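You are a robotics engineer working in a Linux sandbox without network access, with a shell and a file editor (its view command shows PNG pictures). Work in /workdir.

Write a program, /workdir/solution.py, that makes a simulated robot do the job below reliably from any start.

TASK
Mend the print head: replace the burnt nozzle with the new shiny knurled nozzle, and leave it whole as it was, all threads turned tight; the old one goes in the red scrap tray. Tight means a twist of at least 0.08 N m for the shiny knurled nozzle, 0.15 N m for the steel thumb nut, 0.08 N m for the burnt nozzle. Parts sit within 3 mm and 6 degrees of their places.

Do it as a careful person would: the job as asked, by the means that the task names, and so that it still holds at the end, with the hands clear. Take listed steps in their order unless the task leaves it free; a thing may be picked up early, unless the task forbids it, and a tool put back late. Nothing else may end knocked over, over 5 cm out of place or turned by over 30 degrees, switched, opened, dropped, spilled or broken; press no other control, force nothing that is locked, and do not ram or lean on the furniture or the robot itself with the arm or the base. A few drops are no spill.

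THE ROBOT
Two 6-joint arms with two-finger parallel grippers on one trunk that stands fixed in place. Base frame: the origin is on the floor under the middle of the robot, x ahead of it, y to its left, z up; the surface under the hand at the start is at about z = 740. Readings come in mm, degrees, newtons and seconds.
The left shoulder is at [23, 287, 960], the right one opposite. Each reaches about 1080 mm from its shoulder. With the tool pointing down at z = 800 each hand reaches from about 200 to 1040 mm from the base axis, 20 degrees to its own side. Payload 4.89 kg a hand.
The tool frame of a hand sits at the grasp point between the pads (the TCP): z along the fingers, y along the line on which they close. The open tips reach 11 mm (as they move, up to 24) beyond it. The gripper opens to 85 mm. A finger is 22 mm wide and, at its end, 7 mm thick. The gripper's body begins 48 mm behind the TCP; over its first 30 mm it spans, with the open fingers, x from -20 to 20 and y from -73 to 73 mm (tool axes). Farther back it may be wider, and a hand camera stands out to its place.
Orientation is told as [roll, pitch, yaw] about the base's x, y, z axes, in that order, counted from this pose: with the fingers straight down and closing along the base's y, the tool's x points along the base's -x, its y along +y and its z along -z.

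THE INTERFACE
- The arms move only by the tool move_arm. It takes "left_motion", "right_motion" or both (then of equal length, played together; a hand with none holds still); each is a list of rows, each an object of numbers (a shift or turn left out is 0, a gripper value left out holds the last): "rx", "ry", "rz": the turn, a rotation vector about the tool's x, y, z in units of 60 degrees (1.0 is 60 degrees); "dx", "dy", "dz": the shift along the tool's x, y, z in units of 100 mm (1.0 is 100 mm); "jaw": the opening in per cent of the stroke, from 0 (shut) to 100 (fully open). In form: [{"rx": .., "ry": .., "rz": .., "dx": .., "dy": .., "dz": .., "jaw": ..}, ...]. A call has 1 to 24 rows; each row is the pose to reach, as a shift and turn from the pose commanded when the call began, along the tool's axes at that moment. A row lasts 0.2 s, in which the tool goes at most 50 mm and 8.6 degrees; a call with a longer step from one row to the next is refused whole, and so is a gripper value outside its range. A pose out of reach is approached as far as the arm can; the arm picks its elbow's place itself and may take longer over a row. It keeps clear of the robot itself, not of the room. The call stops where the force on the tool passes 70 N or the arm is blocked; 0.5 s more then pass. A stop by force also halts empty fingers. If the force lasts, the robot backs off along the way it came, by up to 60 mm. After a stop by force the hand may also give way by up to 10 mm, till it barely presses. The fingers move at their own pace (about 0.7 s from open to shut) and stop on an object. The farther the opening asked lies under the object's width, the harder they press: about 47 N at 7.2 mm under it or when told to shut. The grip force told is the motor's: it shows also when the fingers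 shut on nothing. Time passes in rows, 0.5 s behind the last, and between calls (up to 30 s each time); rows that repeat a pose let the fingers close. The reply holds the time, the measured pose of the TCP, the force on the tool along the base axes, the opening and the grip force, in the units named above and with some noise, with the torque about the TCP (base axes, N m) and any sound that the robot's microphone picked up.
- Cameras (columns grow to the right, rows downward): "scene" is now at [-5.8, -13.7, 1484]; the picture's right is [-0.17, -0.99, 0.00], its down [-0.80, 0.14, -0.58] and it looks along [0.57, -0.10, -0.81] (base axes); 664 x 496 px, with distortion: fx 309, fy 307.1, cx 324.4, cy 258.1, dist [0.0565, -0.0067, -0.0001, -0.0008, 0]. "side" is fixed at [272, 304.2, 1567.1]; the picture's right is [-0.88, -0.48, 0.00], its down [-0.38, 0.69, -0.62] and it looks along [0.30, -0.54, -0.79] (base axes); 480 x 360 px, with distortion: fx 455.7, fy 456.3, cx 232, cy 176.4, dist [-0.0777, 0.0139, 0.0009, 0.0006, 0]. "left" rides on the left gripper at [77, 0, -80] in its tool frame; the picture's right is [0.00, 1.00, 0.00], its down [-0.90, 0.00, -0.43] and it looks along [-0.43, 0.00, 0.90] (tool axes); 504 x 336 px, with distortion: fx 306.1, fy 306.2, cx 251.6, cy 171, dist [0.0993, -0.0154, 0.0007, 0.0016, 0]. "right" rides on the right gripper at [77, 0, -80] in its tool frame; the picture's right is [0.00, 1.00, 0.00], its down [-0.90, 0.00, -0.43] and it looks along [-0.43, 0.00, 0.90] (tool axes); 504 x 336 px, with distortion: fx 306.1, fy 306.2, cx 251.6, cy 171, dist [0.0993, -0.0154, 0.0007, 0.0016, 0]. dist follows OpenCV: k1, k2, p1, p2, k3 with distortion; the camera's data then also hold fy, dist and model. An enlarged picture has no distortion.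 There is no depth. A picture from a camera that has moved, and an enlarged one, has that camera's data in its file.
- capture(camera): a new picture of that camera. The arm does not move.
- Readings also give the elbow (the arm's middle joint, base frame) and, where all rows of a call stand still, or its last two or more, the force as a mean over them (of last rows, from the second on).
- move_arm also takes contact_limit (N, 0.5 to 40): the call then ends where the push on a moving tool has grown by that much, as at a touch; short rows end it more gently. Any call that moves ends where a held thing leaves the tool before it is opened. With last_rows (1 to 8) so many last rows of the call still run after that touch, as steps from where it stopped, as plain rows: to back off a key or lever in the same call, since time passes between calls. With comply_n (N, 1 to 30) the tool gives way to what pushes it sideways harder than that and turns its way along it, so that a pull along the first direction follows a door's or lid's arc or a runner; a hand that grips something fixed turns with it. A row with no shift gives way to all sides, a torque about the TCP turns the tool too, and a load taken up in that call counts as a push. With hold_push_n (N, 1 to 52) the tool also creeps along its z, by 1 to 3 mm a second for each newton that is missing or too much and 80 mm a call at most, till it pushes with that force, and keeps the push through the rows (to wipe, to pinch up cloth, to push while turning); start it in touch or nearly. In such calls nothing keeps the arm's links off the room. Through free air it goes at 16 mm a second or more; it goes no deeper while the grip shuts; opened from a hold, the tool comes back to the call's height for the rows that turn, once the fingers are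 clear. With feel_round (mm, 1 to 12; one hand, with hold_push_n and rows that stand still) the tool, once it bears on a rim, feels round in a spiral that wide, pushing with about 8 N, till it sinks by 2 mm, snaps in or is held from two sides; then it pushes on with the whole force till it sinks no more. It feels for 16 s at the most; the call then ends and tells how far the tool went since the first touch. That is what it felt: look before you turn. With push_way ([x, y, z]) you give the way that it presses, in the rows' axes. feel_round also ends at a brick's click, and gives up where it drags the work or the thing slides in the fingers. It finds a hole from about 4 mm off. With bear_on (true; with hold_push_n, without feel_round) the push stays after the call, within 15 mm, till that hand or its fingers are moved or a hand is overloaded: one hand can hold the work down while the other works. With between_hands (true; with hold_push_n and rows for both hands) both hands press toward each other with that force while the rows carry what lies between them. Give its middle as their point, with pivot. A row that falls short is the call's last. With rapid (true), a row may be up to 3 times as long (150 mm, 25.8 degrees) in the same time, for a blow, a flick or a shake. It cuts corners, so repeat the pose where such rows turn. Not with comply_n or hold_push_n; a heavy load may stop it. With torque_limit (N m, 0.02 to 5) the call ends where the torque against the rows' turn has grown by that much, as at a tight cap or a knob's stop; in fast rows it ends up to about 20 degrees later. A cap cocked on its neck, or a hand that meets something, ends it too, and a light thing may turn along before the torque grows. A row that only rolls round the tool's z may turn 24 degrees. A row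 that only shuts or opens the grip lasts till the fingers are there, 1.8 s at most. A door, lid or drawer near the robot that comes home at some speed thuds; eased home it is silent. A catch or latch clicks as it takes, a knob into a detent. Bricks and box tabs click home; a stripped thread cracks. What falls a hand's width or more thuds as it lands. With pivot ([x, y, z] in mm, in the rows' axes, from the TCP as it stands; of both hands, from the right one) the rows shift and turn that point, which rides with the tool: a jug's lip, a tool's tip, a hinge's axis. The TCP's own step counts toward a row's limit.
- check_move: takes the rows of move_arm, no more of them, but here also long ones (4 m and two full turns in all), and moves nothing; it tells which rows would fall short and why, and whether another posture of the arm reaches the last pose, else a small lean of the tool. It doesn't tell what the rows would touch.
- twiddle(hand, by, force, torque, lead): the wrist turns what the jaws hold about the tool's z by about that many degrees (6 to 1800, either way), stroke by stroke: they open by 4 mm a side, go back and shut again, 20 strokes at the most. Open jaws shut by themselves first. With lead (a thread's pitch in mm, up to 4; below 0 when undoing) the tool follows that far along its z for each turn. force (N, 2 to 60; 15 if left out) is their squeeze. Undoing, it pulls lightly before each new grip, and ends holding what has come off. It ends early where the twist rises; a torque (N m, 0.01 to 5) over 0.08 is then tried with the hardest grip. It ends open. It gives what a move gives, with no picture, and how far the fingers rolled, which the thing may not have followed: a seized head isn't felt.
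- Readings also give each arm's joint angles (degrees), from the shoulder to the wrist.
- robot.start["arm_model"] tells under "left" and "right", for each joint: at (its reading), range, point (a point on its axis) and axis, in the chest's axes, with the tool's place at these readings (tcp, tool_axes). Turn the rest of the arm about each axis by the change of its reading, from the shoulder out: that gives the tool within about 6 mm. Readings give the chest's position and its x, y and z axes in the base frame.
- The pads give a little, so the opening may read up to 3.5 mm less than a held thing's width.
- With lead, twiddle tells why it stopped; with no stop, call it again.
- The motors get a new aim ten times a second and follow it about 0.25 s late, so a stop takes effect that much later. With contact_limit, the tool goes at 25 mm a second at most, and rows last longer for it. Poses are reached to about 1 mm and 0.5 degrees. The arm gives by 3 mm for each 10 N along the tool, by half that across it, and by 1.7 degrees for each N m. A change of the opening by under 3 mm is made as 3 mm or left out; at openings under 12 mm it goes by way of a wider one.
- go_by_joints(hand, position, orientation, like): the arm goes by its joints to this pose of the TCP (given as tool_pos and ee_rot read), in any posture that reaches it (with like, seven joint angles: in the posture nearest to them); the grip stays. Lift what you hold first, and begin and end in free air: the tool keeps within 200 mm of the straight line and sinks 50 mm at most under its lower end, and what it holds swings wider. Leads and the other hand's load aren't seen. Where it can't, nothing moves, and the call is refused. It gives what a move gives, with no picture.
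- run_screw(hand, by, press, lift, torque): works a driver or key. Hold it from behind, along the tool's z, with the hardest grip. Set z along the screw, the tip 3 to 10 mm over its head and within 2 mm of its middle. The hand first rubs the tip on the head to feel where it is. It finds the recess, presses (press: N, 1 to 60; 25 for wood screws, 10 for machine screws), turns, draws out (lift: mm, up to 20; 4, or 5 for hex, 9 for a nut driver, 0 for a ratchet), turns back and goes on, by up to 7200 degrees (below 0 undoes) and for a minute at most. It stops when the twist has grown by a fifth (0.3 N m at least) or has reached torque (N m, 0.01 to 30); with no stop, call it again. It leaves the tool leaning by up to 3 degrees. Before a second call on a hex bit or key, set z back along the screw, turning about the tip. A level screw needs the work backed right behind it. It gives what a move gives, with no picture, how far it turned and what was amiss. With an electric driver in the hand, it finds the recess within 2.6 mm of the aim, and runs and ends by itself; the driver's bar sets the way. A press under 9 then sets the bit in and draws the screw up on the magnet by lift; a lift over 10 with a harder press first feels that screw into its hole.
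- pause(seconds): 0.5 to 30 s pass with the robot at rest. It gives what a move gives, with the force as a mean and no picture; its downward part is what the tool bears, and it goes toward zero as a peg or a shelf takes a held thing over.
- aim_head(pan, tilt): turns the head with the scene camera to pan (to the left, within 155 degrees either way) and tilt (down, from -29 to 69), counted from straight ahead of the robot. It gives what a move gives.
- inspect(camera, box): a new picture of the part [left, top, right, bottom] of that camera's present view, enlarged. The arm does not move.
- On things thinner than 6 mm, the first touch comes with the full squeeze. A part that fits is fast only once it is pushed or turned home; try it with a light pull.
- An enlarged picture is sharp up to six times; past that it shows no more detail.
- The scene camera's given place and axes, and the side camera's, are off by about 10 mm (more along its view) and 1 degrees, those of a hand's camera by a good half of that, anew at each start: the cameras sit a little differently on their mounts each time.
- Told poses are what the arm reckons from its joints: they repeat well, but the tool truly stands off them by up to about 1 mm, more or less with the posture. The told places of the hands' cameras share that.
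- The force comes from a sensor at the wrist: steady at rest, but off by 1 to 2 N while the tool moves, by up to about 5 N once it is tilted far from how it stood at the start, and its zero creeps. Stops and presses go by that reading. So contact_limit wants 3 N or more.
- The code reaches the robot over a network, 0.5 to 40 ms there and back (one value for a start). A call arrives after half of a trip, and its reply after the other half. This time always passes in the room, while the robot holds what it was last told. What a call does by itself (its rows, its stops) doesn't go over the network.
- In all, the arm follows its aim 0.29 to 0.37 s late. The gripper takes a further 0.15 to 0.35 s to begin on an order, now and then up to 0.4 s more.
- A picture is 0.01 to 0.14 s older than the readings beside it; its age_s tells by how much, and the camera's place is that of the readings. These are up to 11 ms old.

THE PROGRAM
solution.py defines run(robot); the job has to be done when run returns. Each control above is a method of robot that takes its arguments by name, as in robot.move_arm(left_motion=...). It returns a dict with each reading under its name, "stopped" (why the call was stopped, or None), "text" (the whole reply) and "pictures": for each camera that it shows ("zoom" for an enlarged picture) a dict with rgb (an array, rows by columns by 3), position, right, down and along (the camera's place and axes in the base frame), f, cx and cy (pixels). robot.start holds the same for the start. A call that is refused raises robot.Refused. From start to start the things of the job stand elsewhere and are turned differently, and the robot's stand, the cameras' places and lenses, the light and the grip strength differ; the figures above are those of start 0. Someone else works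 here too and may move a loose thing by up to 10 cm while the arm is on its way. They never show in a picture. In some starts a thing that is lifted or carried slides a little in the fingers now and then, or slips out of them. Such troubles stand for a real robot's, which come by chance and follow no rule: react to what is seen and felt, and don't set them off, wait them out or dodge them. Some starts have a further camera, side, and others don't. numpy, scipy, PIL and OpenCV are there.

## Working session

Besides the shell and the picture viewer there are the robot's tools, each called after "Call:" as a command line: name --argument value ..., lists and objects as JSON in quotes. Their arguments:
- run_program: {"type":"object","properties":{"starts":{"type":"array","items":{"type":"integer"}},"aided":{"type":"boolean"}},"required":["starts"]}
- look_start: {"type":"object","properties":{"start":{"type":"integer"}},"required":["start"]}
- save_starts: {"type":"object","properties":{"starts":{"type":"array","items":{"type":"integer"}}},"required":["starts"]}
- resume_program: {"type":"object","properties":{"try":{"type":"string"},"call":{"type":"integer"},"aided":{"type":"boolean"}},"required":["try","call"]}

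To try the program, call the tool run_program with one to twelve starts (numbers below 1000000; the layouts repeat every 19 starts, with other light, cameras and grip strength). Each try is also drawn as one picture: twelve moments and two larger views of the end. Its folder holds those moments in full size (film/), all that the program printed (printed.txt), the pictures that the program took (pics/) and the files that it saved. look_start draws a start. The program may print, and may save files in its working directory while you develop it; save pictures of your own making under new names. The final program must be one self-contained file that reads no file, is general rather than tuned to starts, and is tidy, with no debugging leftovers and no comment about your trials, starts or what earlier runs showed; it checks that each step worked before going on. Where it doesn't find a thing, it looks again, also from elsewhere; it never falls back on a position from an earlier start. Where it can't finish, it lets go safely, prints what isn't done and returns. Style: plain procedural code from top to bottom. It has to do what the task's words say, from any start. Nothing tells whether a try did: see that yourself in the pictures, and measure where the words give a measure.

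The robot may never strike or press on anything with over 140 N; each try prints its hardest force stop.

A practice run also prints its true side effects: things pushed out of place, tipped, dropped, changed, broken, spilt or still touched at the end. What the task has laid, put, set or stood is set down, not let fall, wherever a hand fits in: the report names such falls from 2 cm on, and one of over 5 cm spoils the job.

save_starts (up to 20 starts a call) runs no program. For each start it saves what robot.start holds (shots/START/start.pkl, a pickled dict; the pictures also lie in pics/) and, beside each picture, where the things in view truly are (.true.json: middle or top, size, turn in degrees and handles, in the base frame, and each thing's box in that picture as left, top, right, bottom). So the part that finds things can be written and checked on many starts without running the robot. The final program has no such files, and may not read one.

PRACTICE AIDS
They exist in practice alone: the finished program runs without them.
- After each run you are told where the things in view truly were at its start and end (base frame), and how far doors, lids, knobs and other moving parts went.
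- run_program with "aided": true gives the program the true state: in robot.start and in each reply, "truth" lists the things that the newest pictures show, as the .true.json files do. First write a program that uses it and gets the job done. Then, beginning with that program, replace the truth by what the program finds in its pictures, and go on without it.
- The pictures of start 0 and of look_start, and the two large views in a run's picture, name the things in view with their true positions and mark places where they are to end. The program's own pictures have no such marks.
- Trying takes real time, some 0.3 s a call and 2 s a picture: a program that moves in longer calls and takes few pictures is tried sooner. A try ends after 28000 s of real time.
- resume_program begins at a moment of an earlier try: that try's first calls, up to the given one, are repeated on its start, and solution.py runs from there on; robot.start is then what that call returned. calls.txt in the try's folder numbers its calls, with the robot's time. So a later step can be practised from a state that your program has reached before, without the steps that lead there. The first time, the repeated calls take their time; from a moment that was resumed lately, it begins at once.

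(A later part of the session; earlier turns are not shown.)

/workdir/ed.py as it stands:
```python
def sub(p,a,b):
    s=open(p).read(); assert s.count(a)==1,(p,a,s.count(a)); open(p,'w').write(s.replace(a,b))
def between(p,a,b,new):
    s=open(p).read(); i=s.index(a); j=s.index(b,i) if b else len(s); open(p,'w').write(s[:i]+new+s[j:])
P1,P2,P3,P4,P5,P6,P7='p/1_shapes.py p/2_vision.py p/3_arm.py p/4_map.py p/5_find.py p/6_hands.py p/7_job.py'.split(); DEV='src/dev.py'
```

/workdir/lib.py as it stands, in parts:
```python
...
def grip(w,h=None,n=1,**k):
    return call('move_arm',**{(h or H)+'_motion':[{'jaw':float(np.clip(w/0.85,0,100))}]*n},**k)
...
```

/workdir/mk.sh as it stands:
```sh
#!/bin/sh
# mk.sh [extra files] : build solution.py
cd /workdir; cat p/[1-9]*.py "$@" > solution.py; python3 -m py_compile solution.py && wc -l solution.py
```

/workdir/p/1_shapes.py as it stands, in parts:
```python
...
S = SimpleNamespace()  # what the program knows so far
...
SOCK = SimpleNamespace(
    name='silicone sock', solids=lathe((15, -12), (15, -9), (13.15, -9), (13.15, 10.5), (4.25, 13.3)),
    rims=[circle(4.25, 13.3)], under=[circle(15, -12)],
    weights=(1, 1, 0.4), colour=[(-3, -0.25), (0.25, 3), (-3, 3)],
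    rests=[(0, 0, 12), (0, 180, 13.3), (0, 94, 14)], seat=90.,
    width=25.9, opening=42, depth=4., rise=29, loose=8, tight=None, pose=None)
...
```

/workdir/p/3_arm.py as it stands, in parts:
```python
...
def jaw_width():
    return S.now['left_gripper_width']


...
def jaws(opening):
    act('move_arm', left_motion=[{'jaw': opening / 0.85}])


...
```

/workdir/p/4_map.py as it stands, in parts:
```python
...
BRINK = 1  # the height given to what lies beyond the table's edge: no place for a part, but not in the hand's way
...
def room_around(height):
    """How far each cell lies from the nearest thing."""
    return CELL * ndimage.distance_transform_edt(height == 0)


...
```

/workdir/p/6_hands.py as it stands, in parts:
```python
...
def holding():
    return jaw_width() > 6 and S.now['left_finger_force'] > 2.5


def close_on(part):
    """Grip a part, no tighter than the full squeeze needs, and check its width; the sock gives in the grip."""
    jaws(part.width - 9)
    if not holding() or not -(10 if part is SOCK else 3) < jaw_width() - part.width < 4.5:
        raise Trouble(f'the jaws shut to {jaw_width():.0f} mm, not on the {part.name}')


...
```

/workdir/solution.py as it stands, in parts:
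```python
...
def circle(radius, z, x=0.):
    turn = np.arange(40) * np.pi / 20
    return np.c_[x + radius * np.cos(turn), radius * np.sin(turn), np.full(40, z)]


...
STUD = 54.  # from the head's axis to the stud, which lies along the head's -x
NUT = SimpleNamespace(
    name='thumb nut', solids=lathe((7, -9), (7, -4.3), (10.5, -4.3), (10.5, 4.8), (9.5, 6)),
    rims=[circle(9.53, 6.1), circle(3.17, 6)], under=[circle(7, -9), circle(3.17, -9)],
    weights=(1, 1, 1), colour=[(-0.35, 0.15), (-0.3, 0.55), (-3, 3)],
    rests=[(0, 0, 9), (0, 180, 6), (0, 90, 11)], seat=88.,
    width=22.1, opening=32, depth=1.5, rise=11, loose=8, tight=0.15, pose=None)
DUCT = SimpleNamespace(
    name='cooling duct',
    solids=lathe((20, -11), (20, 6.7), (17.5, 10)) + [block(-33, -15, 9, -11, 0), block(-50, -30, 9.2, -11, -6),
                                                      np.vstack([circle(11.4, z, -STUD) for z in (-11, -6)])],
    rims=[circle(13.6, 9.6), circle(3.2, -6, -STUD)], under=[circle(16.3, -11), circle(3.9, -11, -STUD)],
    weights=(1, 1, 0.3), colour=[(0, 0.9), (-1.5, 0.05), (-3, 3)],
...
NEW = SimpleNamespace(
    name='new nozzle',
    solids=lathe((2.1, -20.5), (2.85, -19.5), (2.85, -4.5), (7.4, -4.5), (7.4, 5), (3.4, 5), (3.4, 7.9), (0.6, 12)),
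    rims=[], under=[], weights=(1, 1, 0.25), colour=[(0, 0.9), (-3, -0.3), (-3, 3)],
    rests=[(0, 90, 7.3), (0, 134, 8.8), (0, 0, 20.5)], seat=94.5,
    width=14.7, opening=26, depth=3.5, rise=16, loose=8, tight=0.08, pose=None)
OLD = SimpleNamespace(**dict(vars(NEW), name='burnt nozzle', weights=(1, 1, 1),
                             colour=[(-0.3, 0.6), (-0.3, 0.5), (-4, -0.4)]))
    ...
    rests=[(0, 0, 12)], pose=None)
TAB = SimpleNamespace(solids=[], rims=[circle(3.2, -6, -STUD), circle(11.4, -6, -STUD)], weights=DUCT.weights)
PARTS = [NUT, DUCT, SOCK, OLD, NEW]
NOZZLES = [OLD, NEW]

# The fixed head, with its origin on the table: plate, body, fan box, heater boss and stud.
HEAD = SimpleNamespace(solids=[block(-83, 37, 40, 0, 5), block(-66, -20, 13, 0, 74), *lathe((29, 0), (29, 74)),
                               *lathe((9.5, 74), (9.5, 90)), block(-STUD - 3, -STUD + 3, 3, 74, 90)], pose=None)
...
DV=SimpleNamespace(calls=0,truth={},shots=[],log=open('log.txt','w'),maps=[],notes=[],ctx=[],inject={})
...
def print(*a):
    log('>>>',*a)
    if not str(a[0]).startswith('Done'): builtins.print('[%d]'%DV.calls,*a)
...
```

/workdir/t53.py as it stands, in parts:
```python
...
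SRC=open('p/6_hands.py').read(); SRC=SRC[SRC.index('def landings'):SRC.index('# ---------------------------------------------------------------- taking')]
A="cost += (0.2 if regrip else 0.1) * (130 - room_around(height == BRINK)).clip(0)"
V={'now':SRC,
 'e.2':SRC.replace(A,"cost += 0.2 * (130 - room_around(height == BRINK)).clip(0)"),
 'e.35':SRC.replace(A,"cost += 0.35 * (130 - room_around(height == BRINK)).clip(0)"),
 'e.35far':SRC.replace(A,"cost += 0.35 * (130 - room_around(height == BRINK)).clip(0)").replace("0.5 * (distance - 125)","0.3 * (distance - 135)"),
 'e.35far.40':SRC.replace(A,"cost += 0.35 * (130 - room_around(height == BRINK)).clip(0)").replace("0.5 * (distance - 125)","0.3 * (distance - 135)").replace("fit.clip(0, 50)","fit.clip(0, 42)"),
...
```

```bash
cd /workdir && grep -n -B7 -A8 "92\.\|92 N\|passed" runs/044_start126/log.txt | grep -A15 -B3 "sock" | cut -c1-330 | head -50; for r in 041 042 044 047 048; do echo "== $r"; for d in runs/${r}_start*; do awk '/pick_up:silicone sock/{f=1} f&&/touch F/{match($0,/w [0-9.]+ z [0-9.]+/); printf "%s; ", substr($0,RSTART,RLENGTH); f=0}' $d/log.txt; done; echo; done
```

```text
28-[104 372] examine:cooling duct [81. 45.  0.] -> [81.41 68.32 11.48] tilt 2.6 az -20 yaw 90.6 q[0.52 0.30] err [-0.43 -0.46  0.33] truetilt 0
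29-[104 372] >>> Done: take off the cooling duct.
30-[110 388]     move_arm heard: pop F [0.9, -0.8, 0.0] M -0.01 w 25.9 z 883.0 
31-[111 389] carry silicone sock to [ -0.  -0. 152.] q[h151 h151 h151]
32-[111 389] check_hold True [ -0.    -0.   -19.57] pitch 0.0 roll 0.0 yaw 0.0 w 25.9 gf 54 q[] err [ 0.05 -0.17  0.37] truetilt 0
33-[112 389] first_in_reach score 62.3 hand [-14.    90.    31.58] angles [300.   0.   0.] 
34-[115 395] carry silicone sock to [-14.  90.  74.] q[h151 h74 h151]
35:[118 401]     move_arm stops so far: 1, the hardest at 92 N | stopped in row 14 (left hand): the force on the tool passed its limit at 92 N (the readings are from after the stop); the commanded pose is now the measured one F [0.5, -0.1, 1.7] M 0.0 w 0.0 z 786.9 
36:[118 401] >>> Could not take off the silicone sock: stopped in row 14 (left hand): the force on the tool passed its limit at 92 N (the readings are from after the stop); the commanded pose is now the measured one.
37:[119 403]     move_arm stops so far: 1, the hardest at 92 N F [1.0, -0.1, 0.0] M -0.01 w 0.0 z 817.7 
38:[120 404]     move_arm stops so far: 1, the hardest at 92 N F [0.3, -0.4, -0.3] M -0.01 w 0.0 z 867.4 
39:[121 405]     move_arm stops so far: 1, the hardest at 92 N F [0.9, -0.2, -0.2] M -0.01 w 0.0 z 900.2 
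40:[122 407]     move_arm stops so far: 1, the hardest at 92 N F [1.1, -0.7, -0.3] M -0.01 w 0.0 z 959.7 
41:[123 408]     move_arm stops so far: 1, the hardest at 92 N F [0.4, -0.1, 0.6] M 0.0 w 85.0 z 899.6 
42:[125 412]     move_arm stops so far: 1, the hardest at 92 N F [0.7, -0.2, 0.4] M -0.01 w 85.0 z 899.9 
43-[126 412] examine:silicone sock [-12.  91.   0.] -> [-9.7  91.07 12.7 ] tilt 0.3 az 72 yaw -8.7 q[0.79 0.39] err [ 0.24 -0.01  1.05] truetilt 0
44-[126 412] >>> Done: take off the silicone sock.
45:[126 412] likely_places:scrap tray ([[100.0, -66.0], [-258.0, 56.0], [38.0, -242.0], [-12.0, 192.0], [210.0, 100.0]], 'true', array([ 98., -67.,  12.]))
46:[127 415]     move_arm stops so far: 1, the hardest at 92 N F [-0.3, 0.5, 0.4] M 0.0 w 85.0 z 957.0 
47:[129 419]     move_arm stops so far: 1, the hardest at 92 N F [0.4, 0.0, 0.7] M -0.01 w 85.0 z 957.0 
48-[130 419] examine:scrap tray [100. -66.   0.] -> [ 97.76 -67.05  12.7 ] tilt 2.0 az 130 yaw 5.4 q[0.66] err [-0.29 -0.14  0.1 ] truetilt 0
49:[131 421]     move_arm stops so far: 1, the hardest at 92 N F [1.0, 0.2, 0.2] M -0.01 w 25.9 z 900.0 
50:[132 422]     move_arm stops so far: 1, the hardest at 92 N F [0.7, -0.1, 0.7] M 0.01 w 25.9 z 874.7 
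51:[133 425]     move_arm stops so far: 1, the hardest at 92 N F [0.7, -0.6, 1.7] M 0.0 w 25.9 z 854.7 
52:[134 487]     twiddle stops so far: 1, the hardest at 92 N | fingers rolled: -691.0 | strokes: 6 F [0.4, -0.6, 0.5] M -0.01 w 22.0 z 857.2 
53:[135 488]     move_arm stops so far: 1, the hardest at 92 N F [0.0, 0.2, 0.9] M 0.02 w 22.0 z 854.8 
54:[136 551]     twiddle stops so far: 1, the hardest at 92 N | fingers rolled: -720.0 | strokes: 5 F [0.6, -0.1, 0.2] M 0.0 w 22.0 z 858.1 
55:[137 552]     move_arm stops so far: 1, the hardest at 92 N F [1.0, -0.2, 0.1] M 0.02 w 22.0 z 856.2 
56:[138 570]     twiddle stops so far: 1, the hardest at 92 N | fingers rolled: -180.0 | strokes: 2 | stopped: it has come off its thread and is still held F [0.2, -0.5, -0.4] M 0.01 w 14.7 z 861.2 
57:[139 571]     move_arm stops so far: 1, the hardest at 92 N F [0.6, -0.8, -0.5] M 0.0 w 14.7 z 861.1 
58:[140 573]     move_arm stops so far: 1, the hardest at 92 N F [0.9, 0.1, -0.7] M 0.0 w 14.7 z 870.9 
59:[141 574]     move_arm stops so far: 1, the hardest at 92 N F [1.0, 0.2, -0.3] M 0.02 w 14.7 z 900.5 
--
133:[208 808]     move_arm stops so far: 1, the hardest at 92 N F [0.6, -1.1, 0.1] M 0.02 w 85.0 z 900.9 
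134:[209 809]     move_arm stops so far: 1, the hardest at 92 N F [0.7, -0.8, 0.6] M 0.02 w 85.0 z 900.2 
135:[211 813]     move_arm stops so far: 1, the hardest at 92 N F [0.7, -0.4, 1.0] M 0.01 w 85.0 z 899.4 
136-[212 813] examine:silicone sock [-10.  91.   1.] -> [-9.63 91.13 12.51] tilt 0.4 az 62 yaw -8.5 q[0.80 0.37] err [0.32 0.05 0.86] truetilt 0
137-[213 813] first_in_reach score 14.8 hand [-9.63 91.13 32.09] angles [-40.   0.   0.] [ -0.    -0.   -19.57] pitch -0.1 roll 0.4 yaw 31.5 gap 17.3
138:[214 818]     move_arm stops so far: 1, the hardest at 92 N F [0.9, 0.2, 0.0] M 0.02 w 42.3 z 899.5 
139:[215 820]     move_arm stops so far: 1, the hardest at 92 N F [0.8, -0.1, 0.8] M 0.03 w 42.3 z 857.5 
140:[216 823]     move_arm stops so far: 1, the hardest at 92 N F [1.6, 0.0, 0.7] M 0.02 w 42.3 z 807.4 
141-[217 823] still_there:silicone sock True q[0.81] err [-0.09  0.18  0.86] truetilt 0
142:[218 825]     move_arm stops so far: 1, the hardest at 92 N F [1.2, 0.5, 1.0] M 0.03 w 42.3 z 807.6 
143:[219 827]     move_arm stops so far: 1, the hardest at 92 N F [0.7, -0.2, 0.8] M 0.02 w 42.3 z 771.9 
144:[220 829]     move_arm stops so far: 1, the hardest at 92 N F [0.1, 0.2, 2.9] M 0.01 w 12.2 z 772.4 
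145:[221 830]     move_arm stops so far: 1, the hardest at 92 N F [0.8, -0.3, 0.1] M 0.01 w 12.2 z 781.7 
146:[222 831]     move_arm stops so far: 1, the hardest at 92 N F [1.4, -0.2, 0.8] M 0.01 w 12.2 z 806.9 
147-[222 831] pick_up:silicone sock [ -0.1    0.   -19.69] pitch -0.1 roll 0.4 yaw 31.5 w 12.2 q[] err [-0.32 -0.05  0.86] truetilt 0
148:[223 832]     move_arm stops so far: 1, the hardest at 92 N F [0.4, 0.1, -0.3] M 0.02 w 12.2 z 813.3 
149:[224 834]     move_arm stops so far: 1, the hardest at 92 N F [0.5, -0.6, 0.2] M 0.0 w 12.2 z 813.3 
== 041
w 40.0 z 843.6; w 40.0 z 844.1; w 40.0 z 844.4; w 40.0 z 844.0; w 40.0 z 843.9; w 39.9 z 844.8; 
== 042
w 40.0 z 768.7; w 40.0 z 842.9; w 40.0 z 769.5; w 40.0 z 845.0; w 26.0 z 771.0; w 28.8 z 762.6; w 40.0 z 766.0; w 40.0 z 769.8; w 39.9 z 766.8; w 40.1 z 851.4; w 40.0 z 844.5; w 40.0 z 851.1; 
== 044
w 25.2 z 857.1; w 40.0 z 769.0; w 39.9 z 851.5; w 40.0 z 843.0; w 40.0 z 842.7; w 39.9 z 842.3; w 39.9 z 845.1; w 39.9 z 844.6; w 40.2 z 841.8; w 9.9 z 867.5; w 25.5 z 861.4; w 40.0 z 849.2; 
== 047
w 39.9 z 850.5; w 25.7 z 859.3; w 39.9 z 859.4; w 40.0 z 842.4; w 40.0 z 853.8; w 40.0 z 766.3; w 40.0 z 842.8; w 40.0 z 766.9; w 40.0 z 842.9; w 25.5 z 858.9; 
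== 048
w 40.1 z 843.0; w 40.0 z 843.9; w 39.9 z 843.5; w 40.0 z 844.6; w 39.9 z 841.6; w 40.0 z 843.2; w 25.2 z 859.7; w 40.0 z 842.5; w 40.0 z 843.3; w 40.0 z 843.4; w 25.2 z 860.8; w 28.8 z 770.5; w 29.5 z 761.8; w 25.2 z 860.7; 
```

```bash
cd /workdir && python3 - <<'E'
exec(open('ed.py').read())
sub(P6,'''    """Grip a part, no tighter than the full squeeze needs, and check its width; the sock gives in the grip."""
    jaws(part.width - 9)
    if not holding() or not -(10 if part is SOCK else 3) < jaw_width() - part.width < 4.5:
''','''    """Grip a part, no tighter than the full squeeze needs, and check its width; the sock may give till it is flat."""
    jaws(part.width - 9)
    if part is SOCK and S.now['left_finger_force'] < 25:
        jaws(0)
    if not holding() or not -(16 if part is SOCK else 3) < jaw_width() - part.width < 4.5:
''')
E
sed -i 's/Pool(4)/Pool(2)/' t48.py; time timeout 280 python3 t48.py
python3 - <<'E'
exec(open('ed.py').read())
sub(P6,"cost += (0.2 if regrip else 0.1) * (130 - room_around(height == BRINK)).clip(0)","cost += 0.35 * (130 - room_around(height == BRINK)).clip(0)")
sub(P6,"0.5 * (distance - 125)","0.3 * (distance - 135)")
E
time timeout 280 python3 t48.py
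```

```text
212 regrips [146  62   3   0   1] gap pct [0.41 1.51 5.52 8.75] skewed 0.2358490566037736 lean (array([0.]), array([212]))
212 regrips [146  61   4   0   1] gap pct [0.41 1.51 5.6  8.85] skewed 0.25471698113207547 lean (array([0.]), array([212]))
real	1m34.519s
user	2m39.512s
sys	0m1.716s

real	1m20.967s
user	2m15.653s
sys	0m1.544s
```

```bash
cd /workdir && python3 - <<'E'
exec(open('ed.py').read())
sub(P1,"""TAB = SimpleNamespace(solids=[], rims=[circle(3.2, -6, -STUD), circle(11.4, -6, -STUD)], weights=DUCT.weights)
PARTS = [NUT, DUCT, SOCK, OLD, NEW]
NOZZLES = [OLD, NEW]
""","""PARTS = [NUT, DUCT, SOCK, OLD, NEW]
NOZZLES = [OLD, NEW]
# The hole and the round end of the duct's tab, which goes over the stud.
TAB = SimpleNamespace(solids=[], rims=[circle(3.2, -6, -STUD), circle(11.4, -6, -STUD)], weights=DUCT.weights)
""")
E
./mk.sh && rm -rf p_bak49 && cp -r p p_bak49 && cp solution.py final_049.py && awk 'length>120{print FILENAME": "FNR}' solution.py; python3 - <<'E'
import ast,re
s=open('/workdir/solution.py').read(); t=ast.parse(s)
names=[n.name for n in t.body if isinstance(n,(ast.FunctionDef,ast.ClassDef))]+[x.id for n in t.body if isinstance(n,ast.Assign) for x in n.targets if isinstance(x,ast.Name)]
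print('unused',[n for n in names if len(re.findall(r'\b'+n+r'\b',s))<2])
print('suspicious',re.findall(r'.*(?:open\(|pickle|truth|DV\.|imwrite|TODO|trial[s ]r|start \d).*',s))
print(re.findall(r'print\(.*',s))
E
```

```text
1374 solution.py
unused ['run']
suspicious []
['print(points):', 'print(cells()[S.bare])], [270, 75], BRINK)', 'print(place + piece @ frame.T) for piece in thing.solids], 0)', 'print(points) * (points[:, 2].max() - S.table))', 'print(place + TRAY.rims[0] @ frame.T)] = 4', 'print(HEAD.pose[0] + np.vstack(thing.solids) @ framed(0, *thing.rests[0][:2]).T).sum())', 'print(np.array([start, goal])))', "print(f'While letting go: {trouble}.')", "print(f'Could not {words}: {trouble}.')", "print(f'Done: {words}.')", "print('Not done: ' + '; '.join(words for words, *_ in steps) + '.')"]
```

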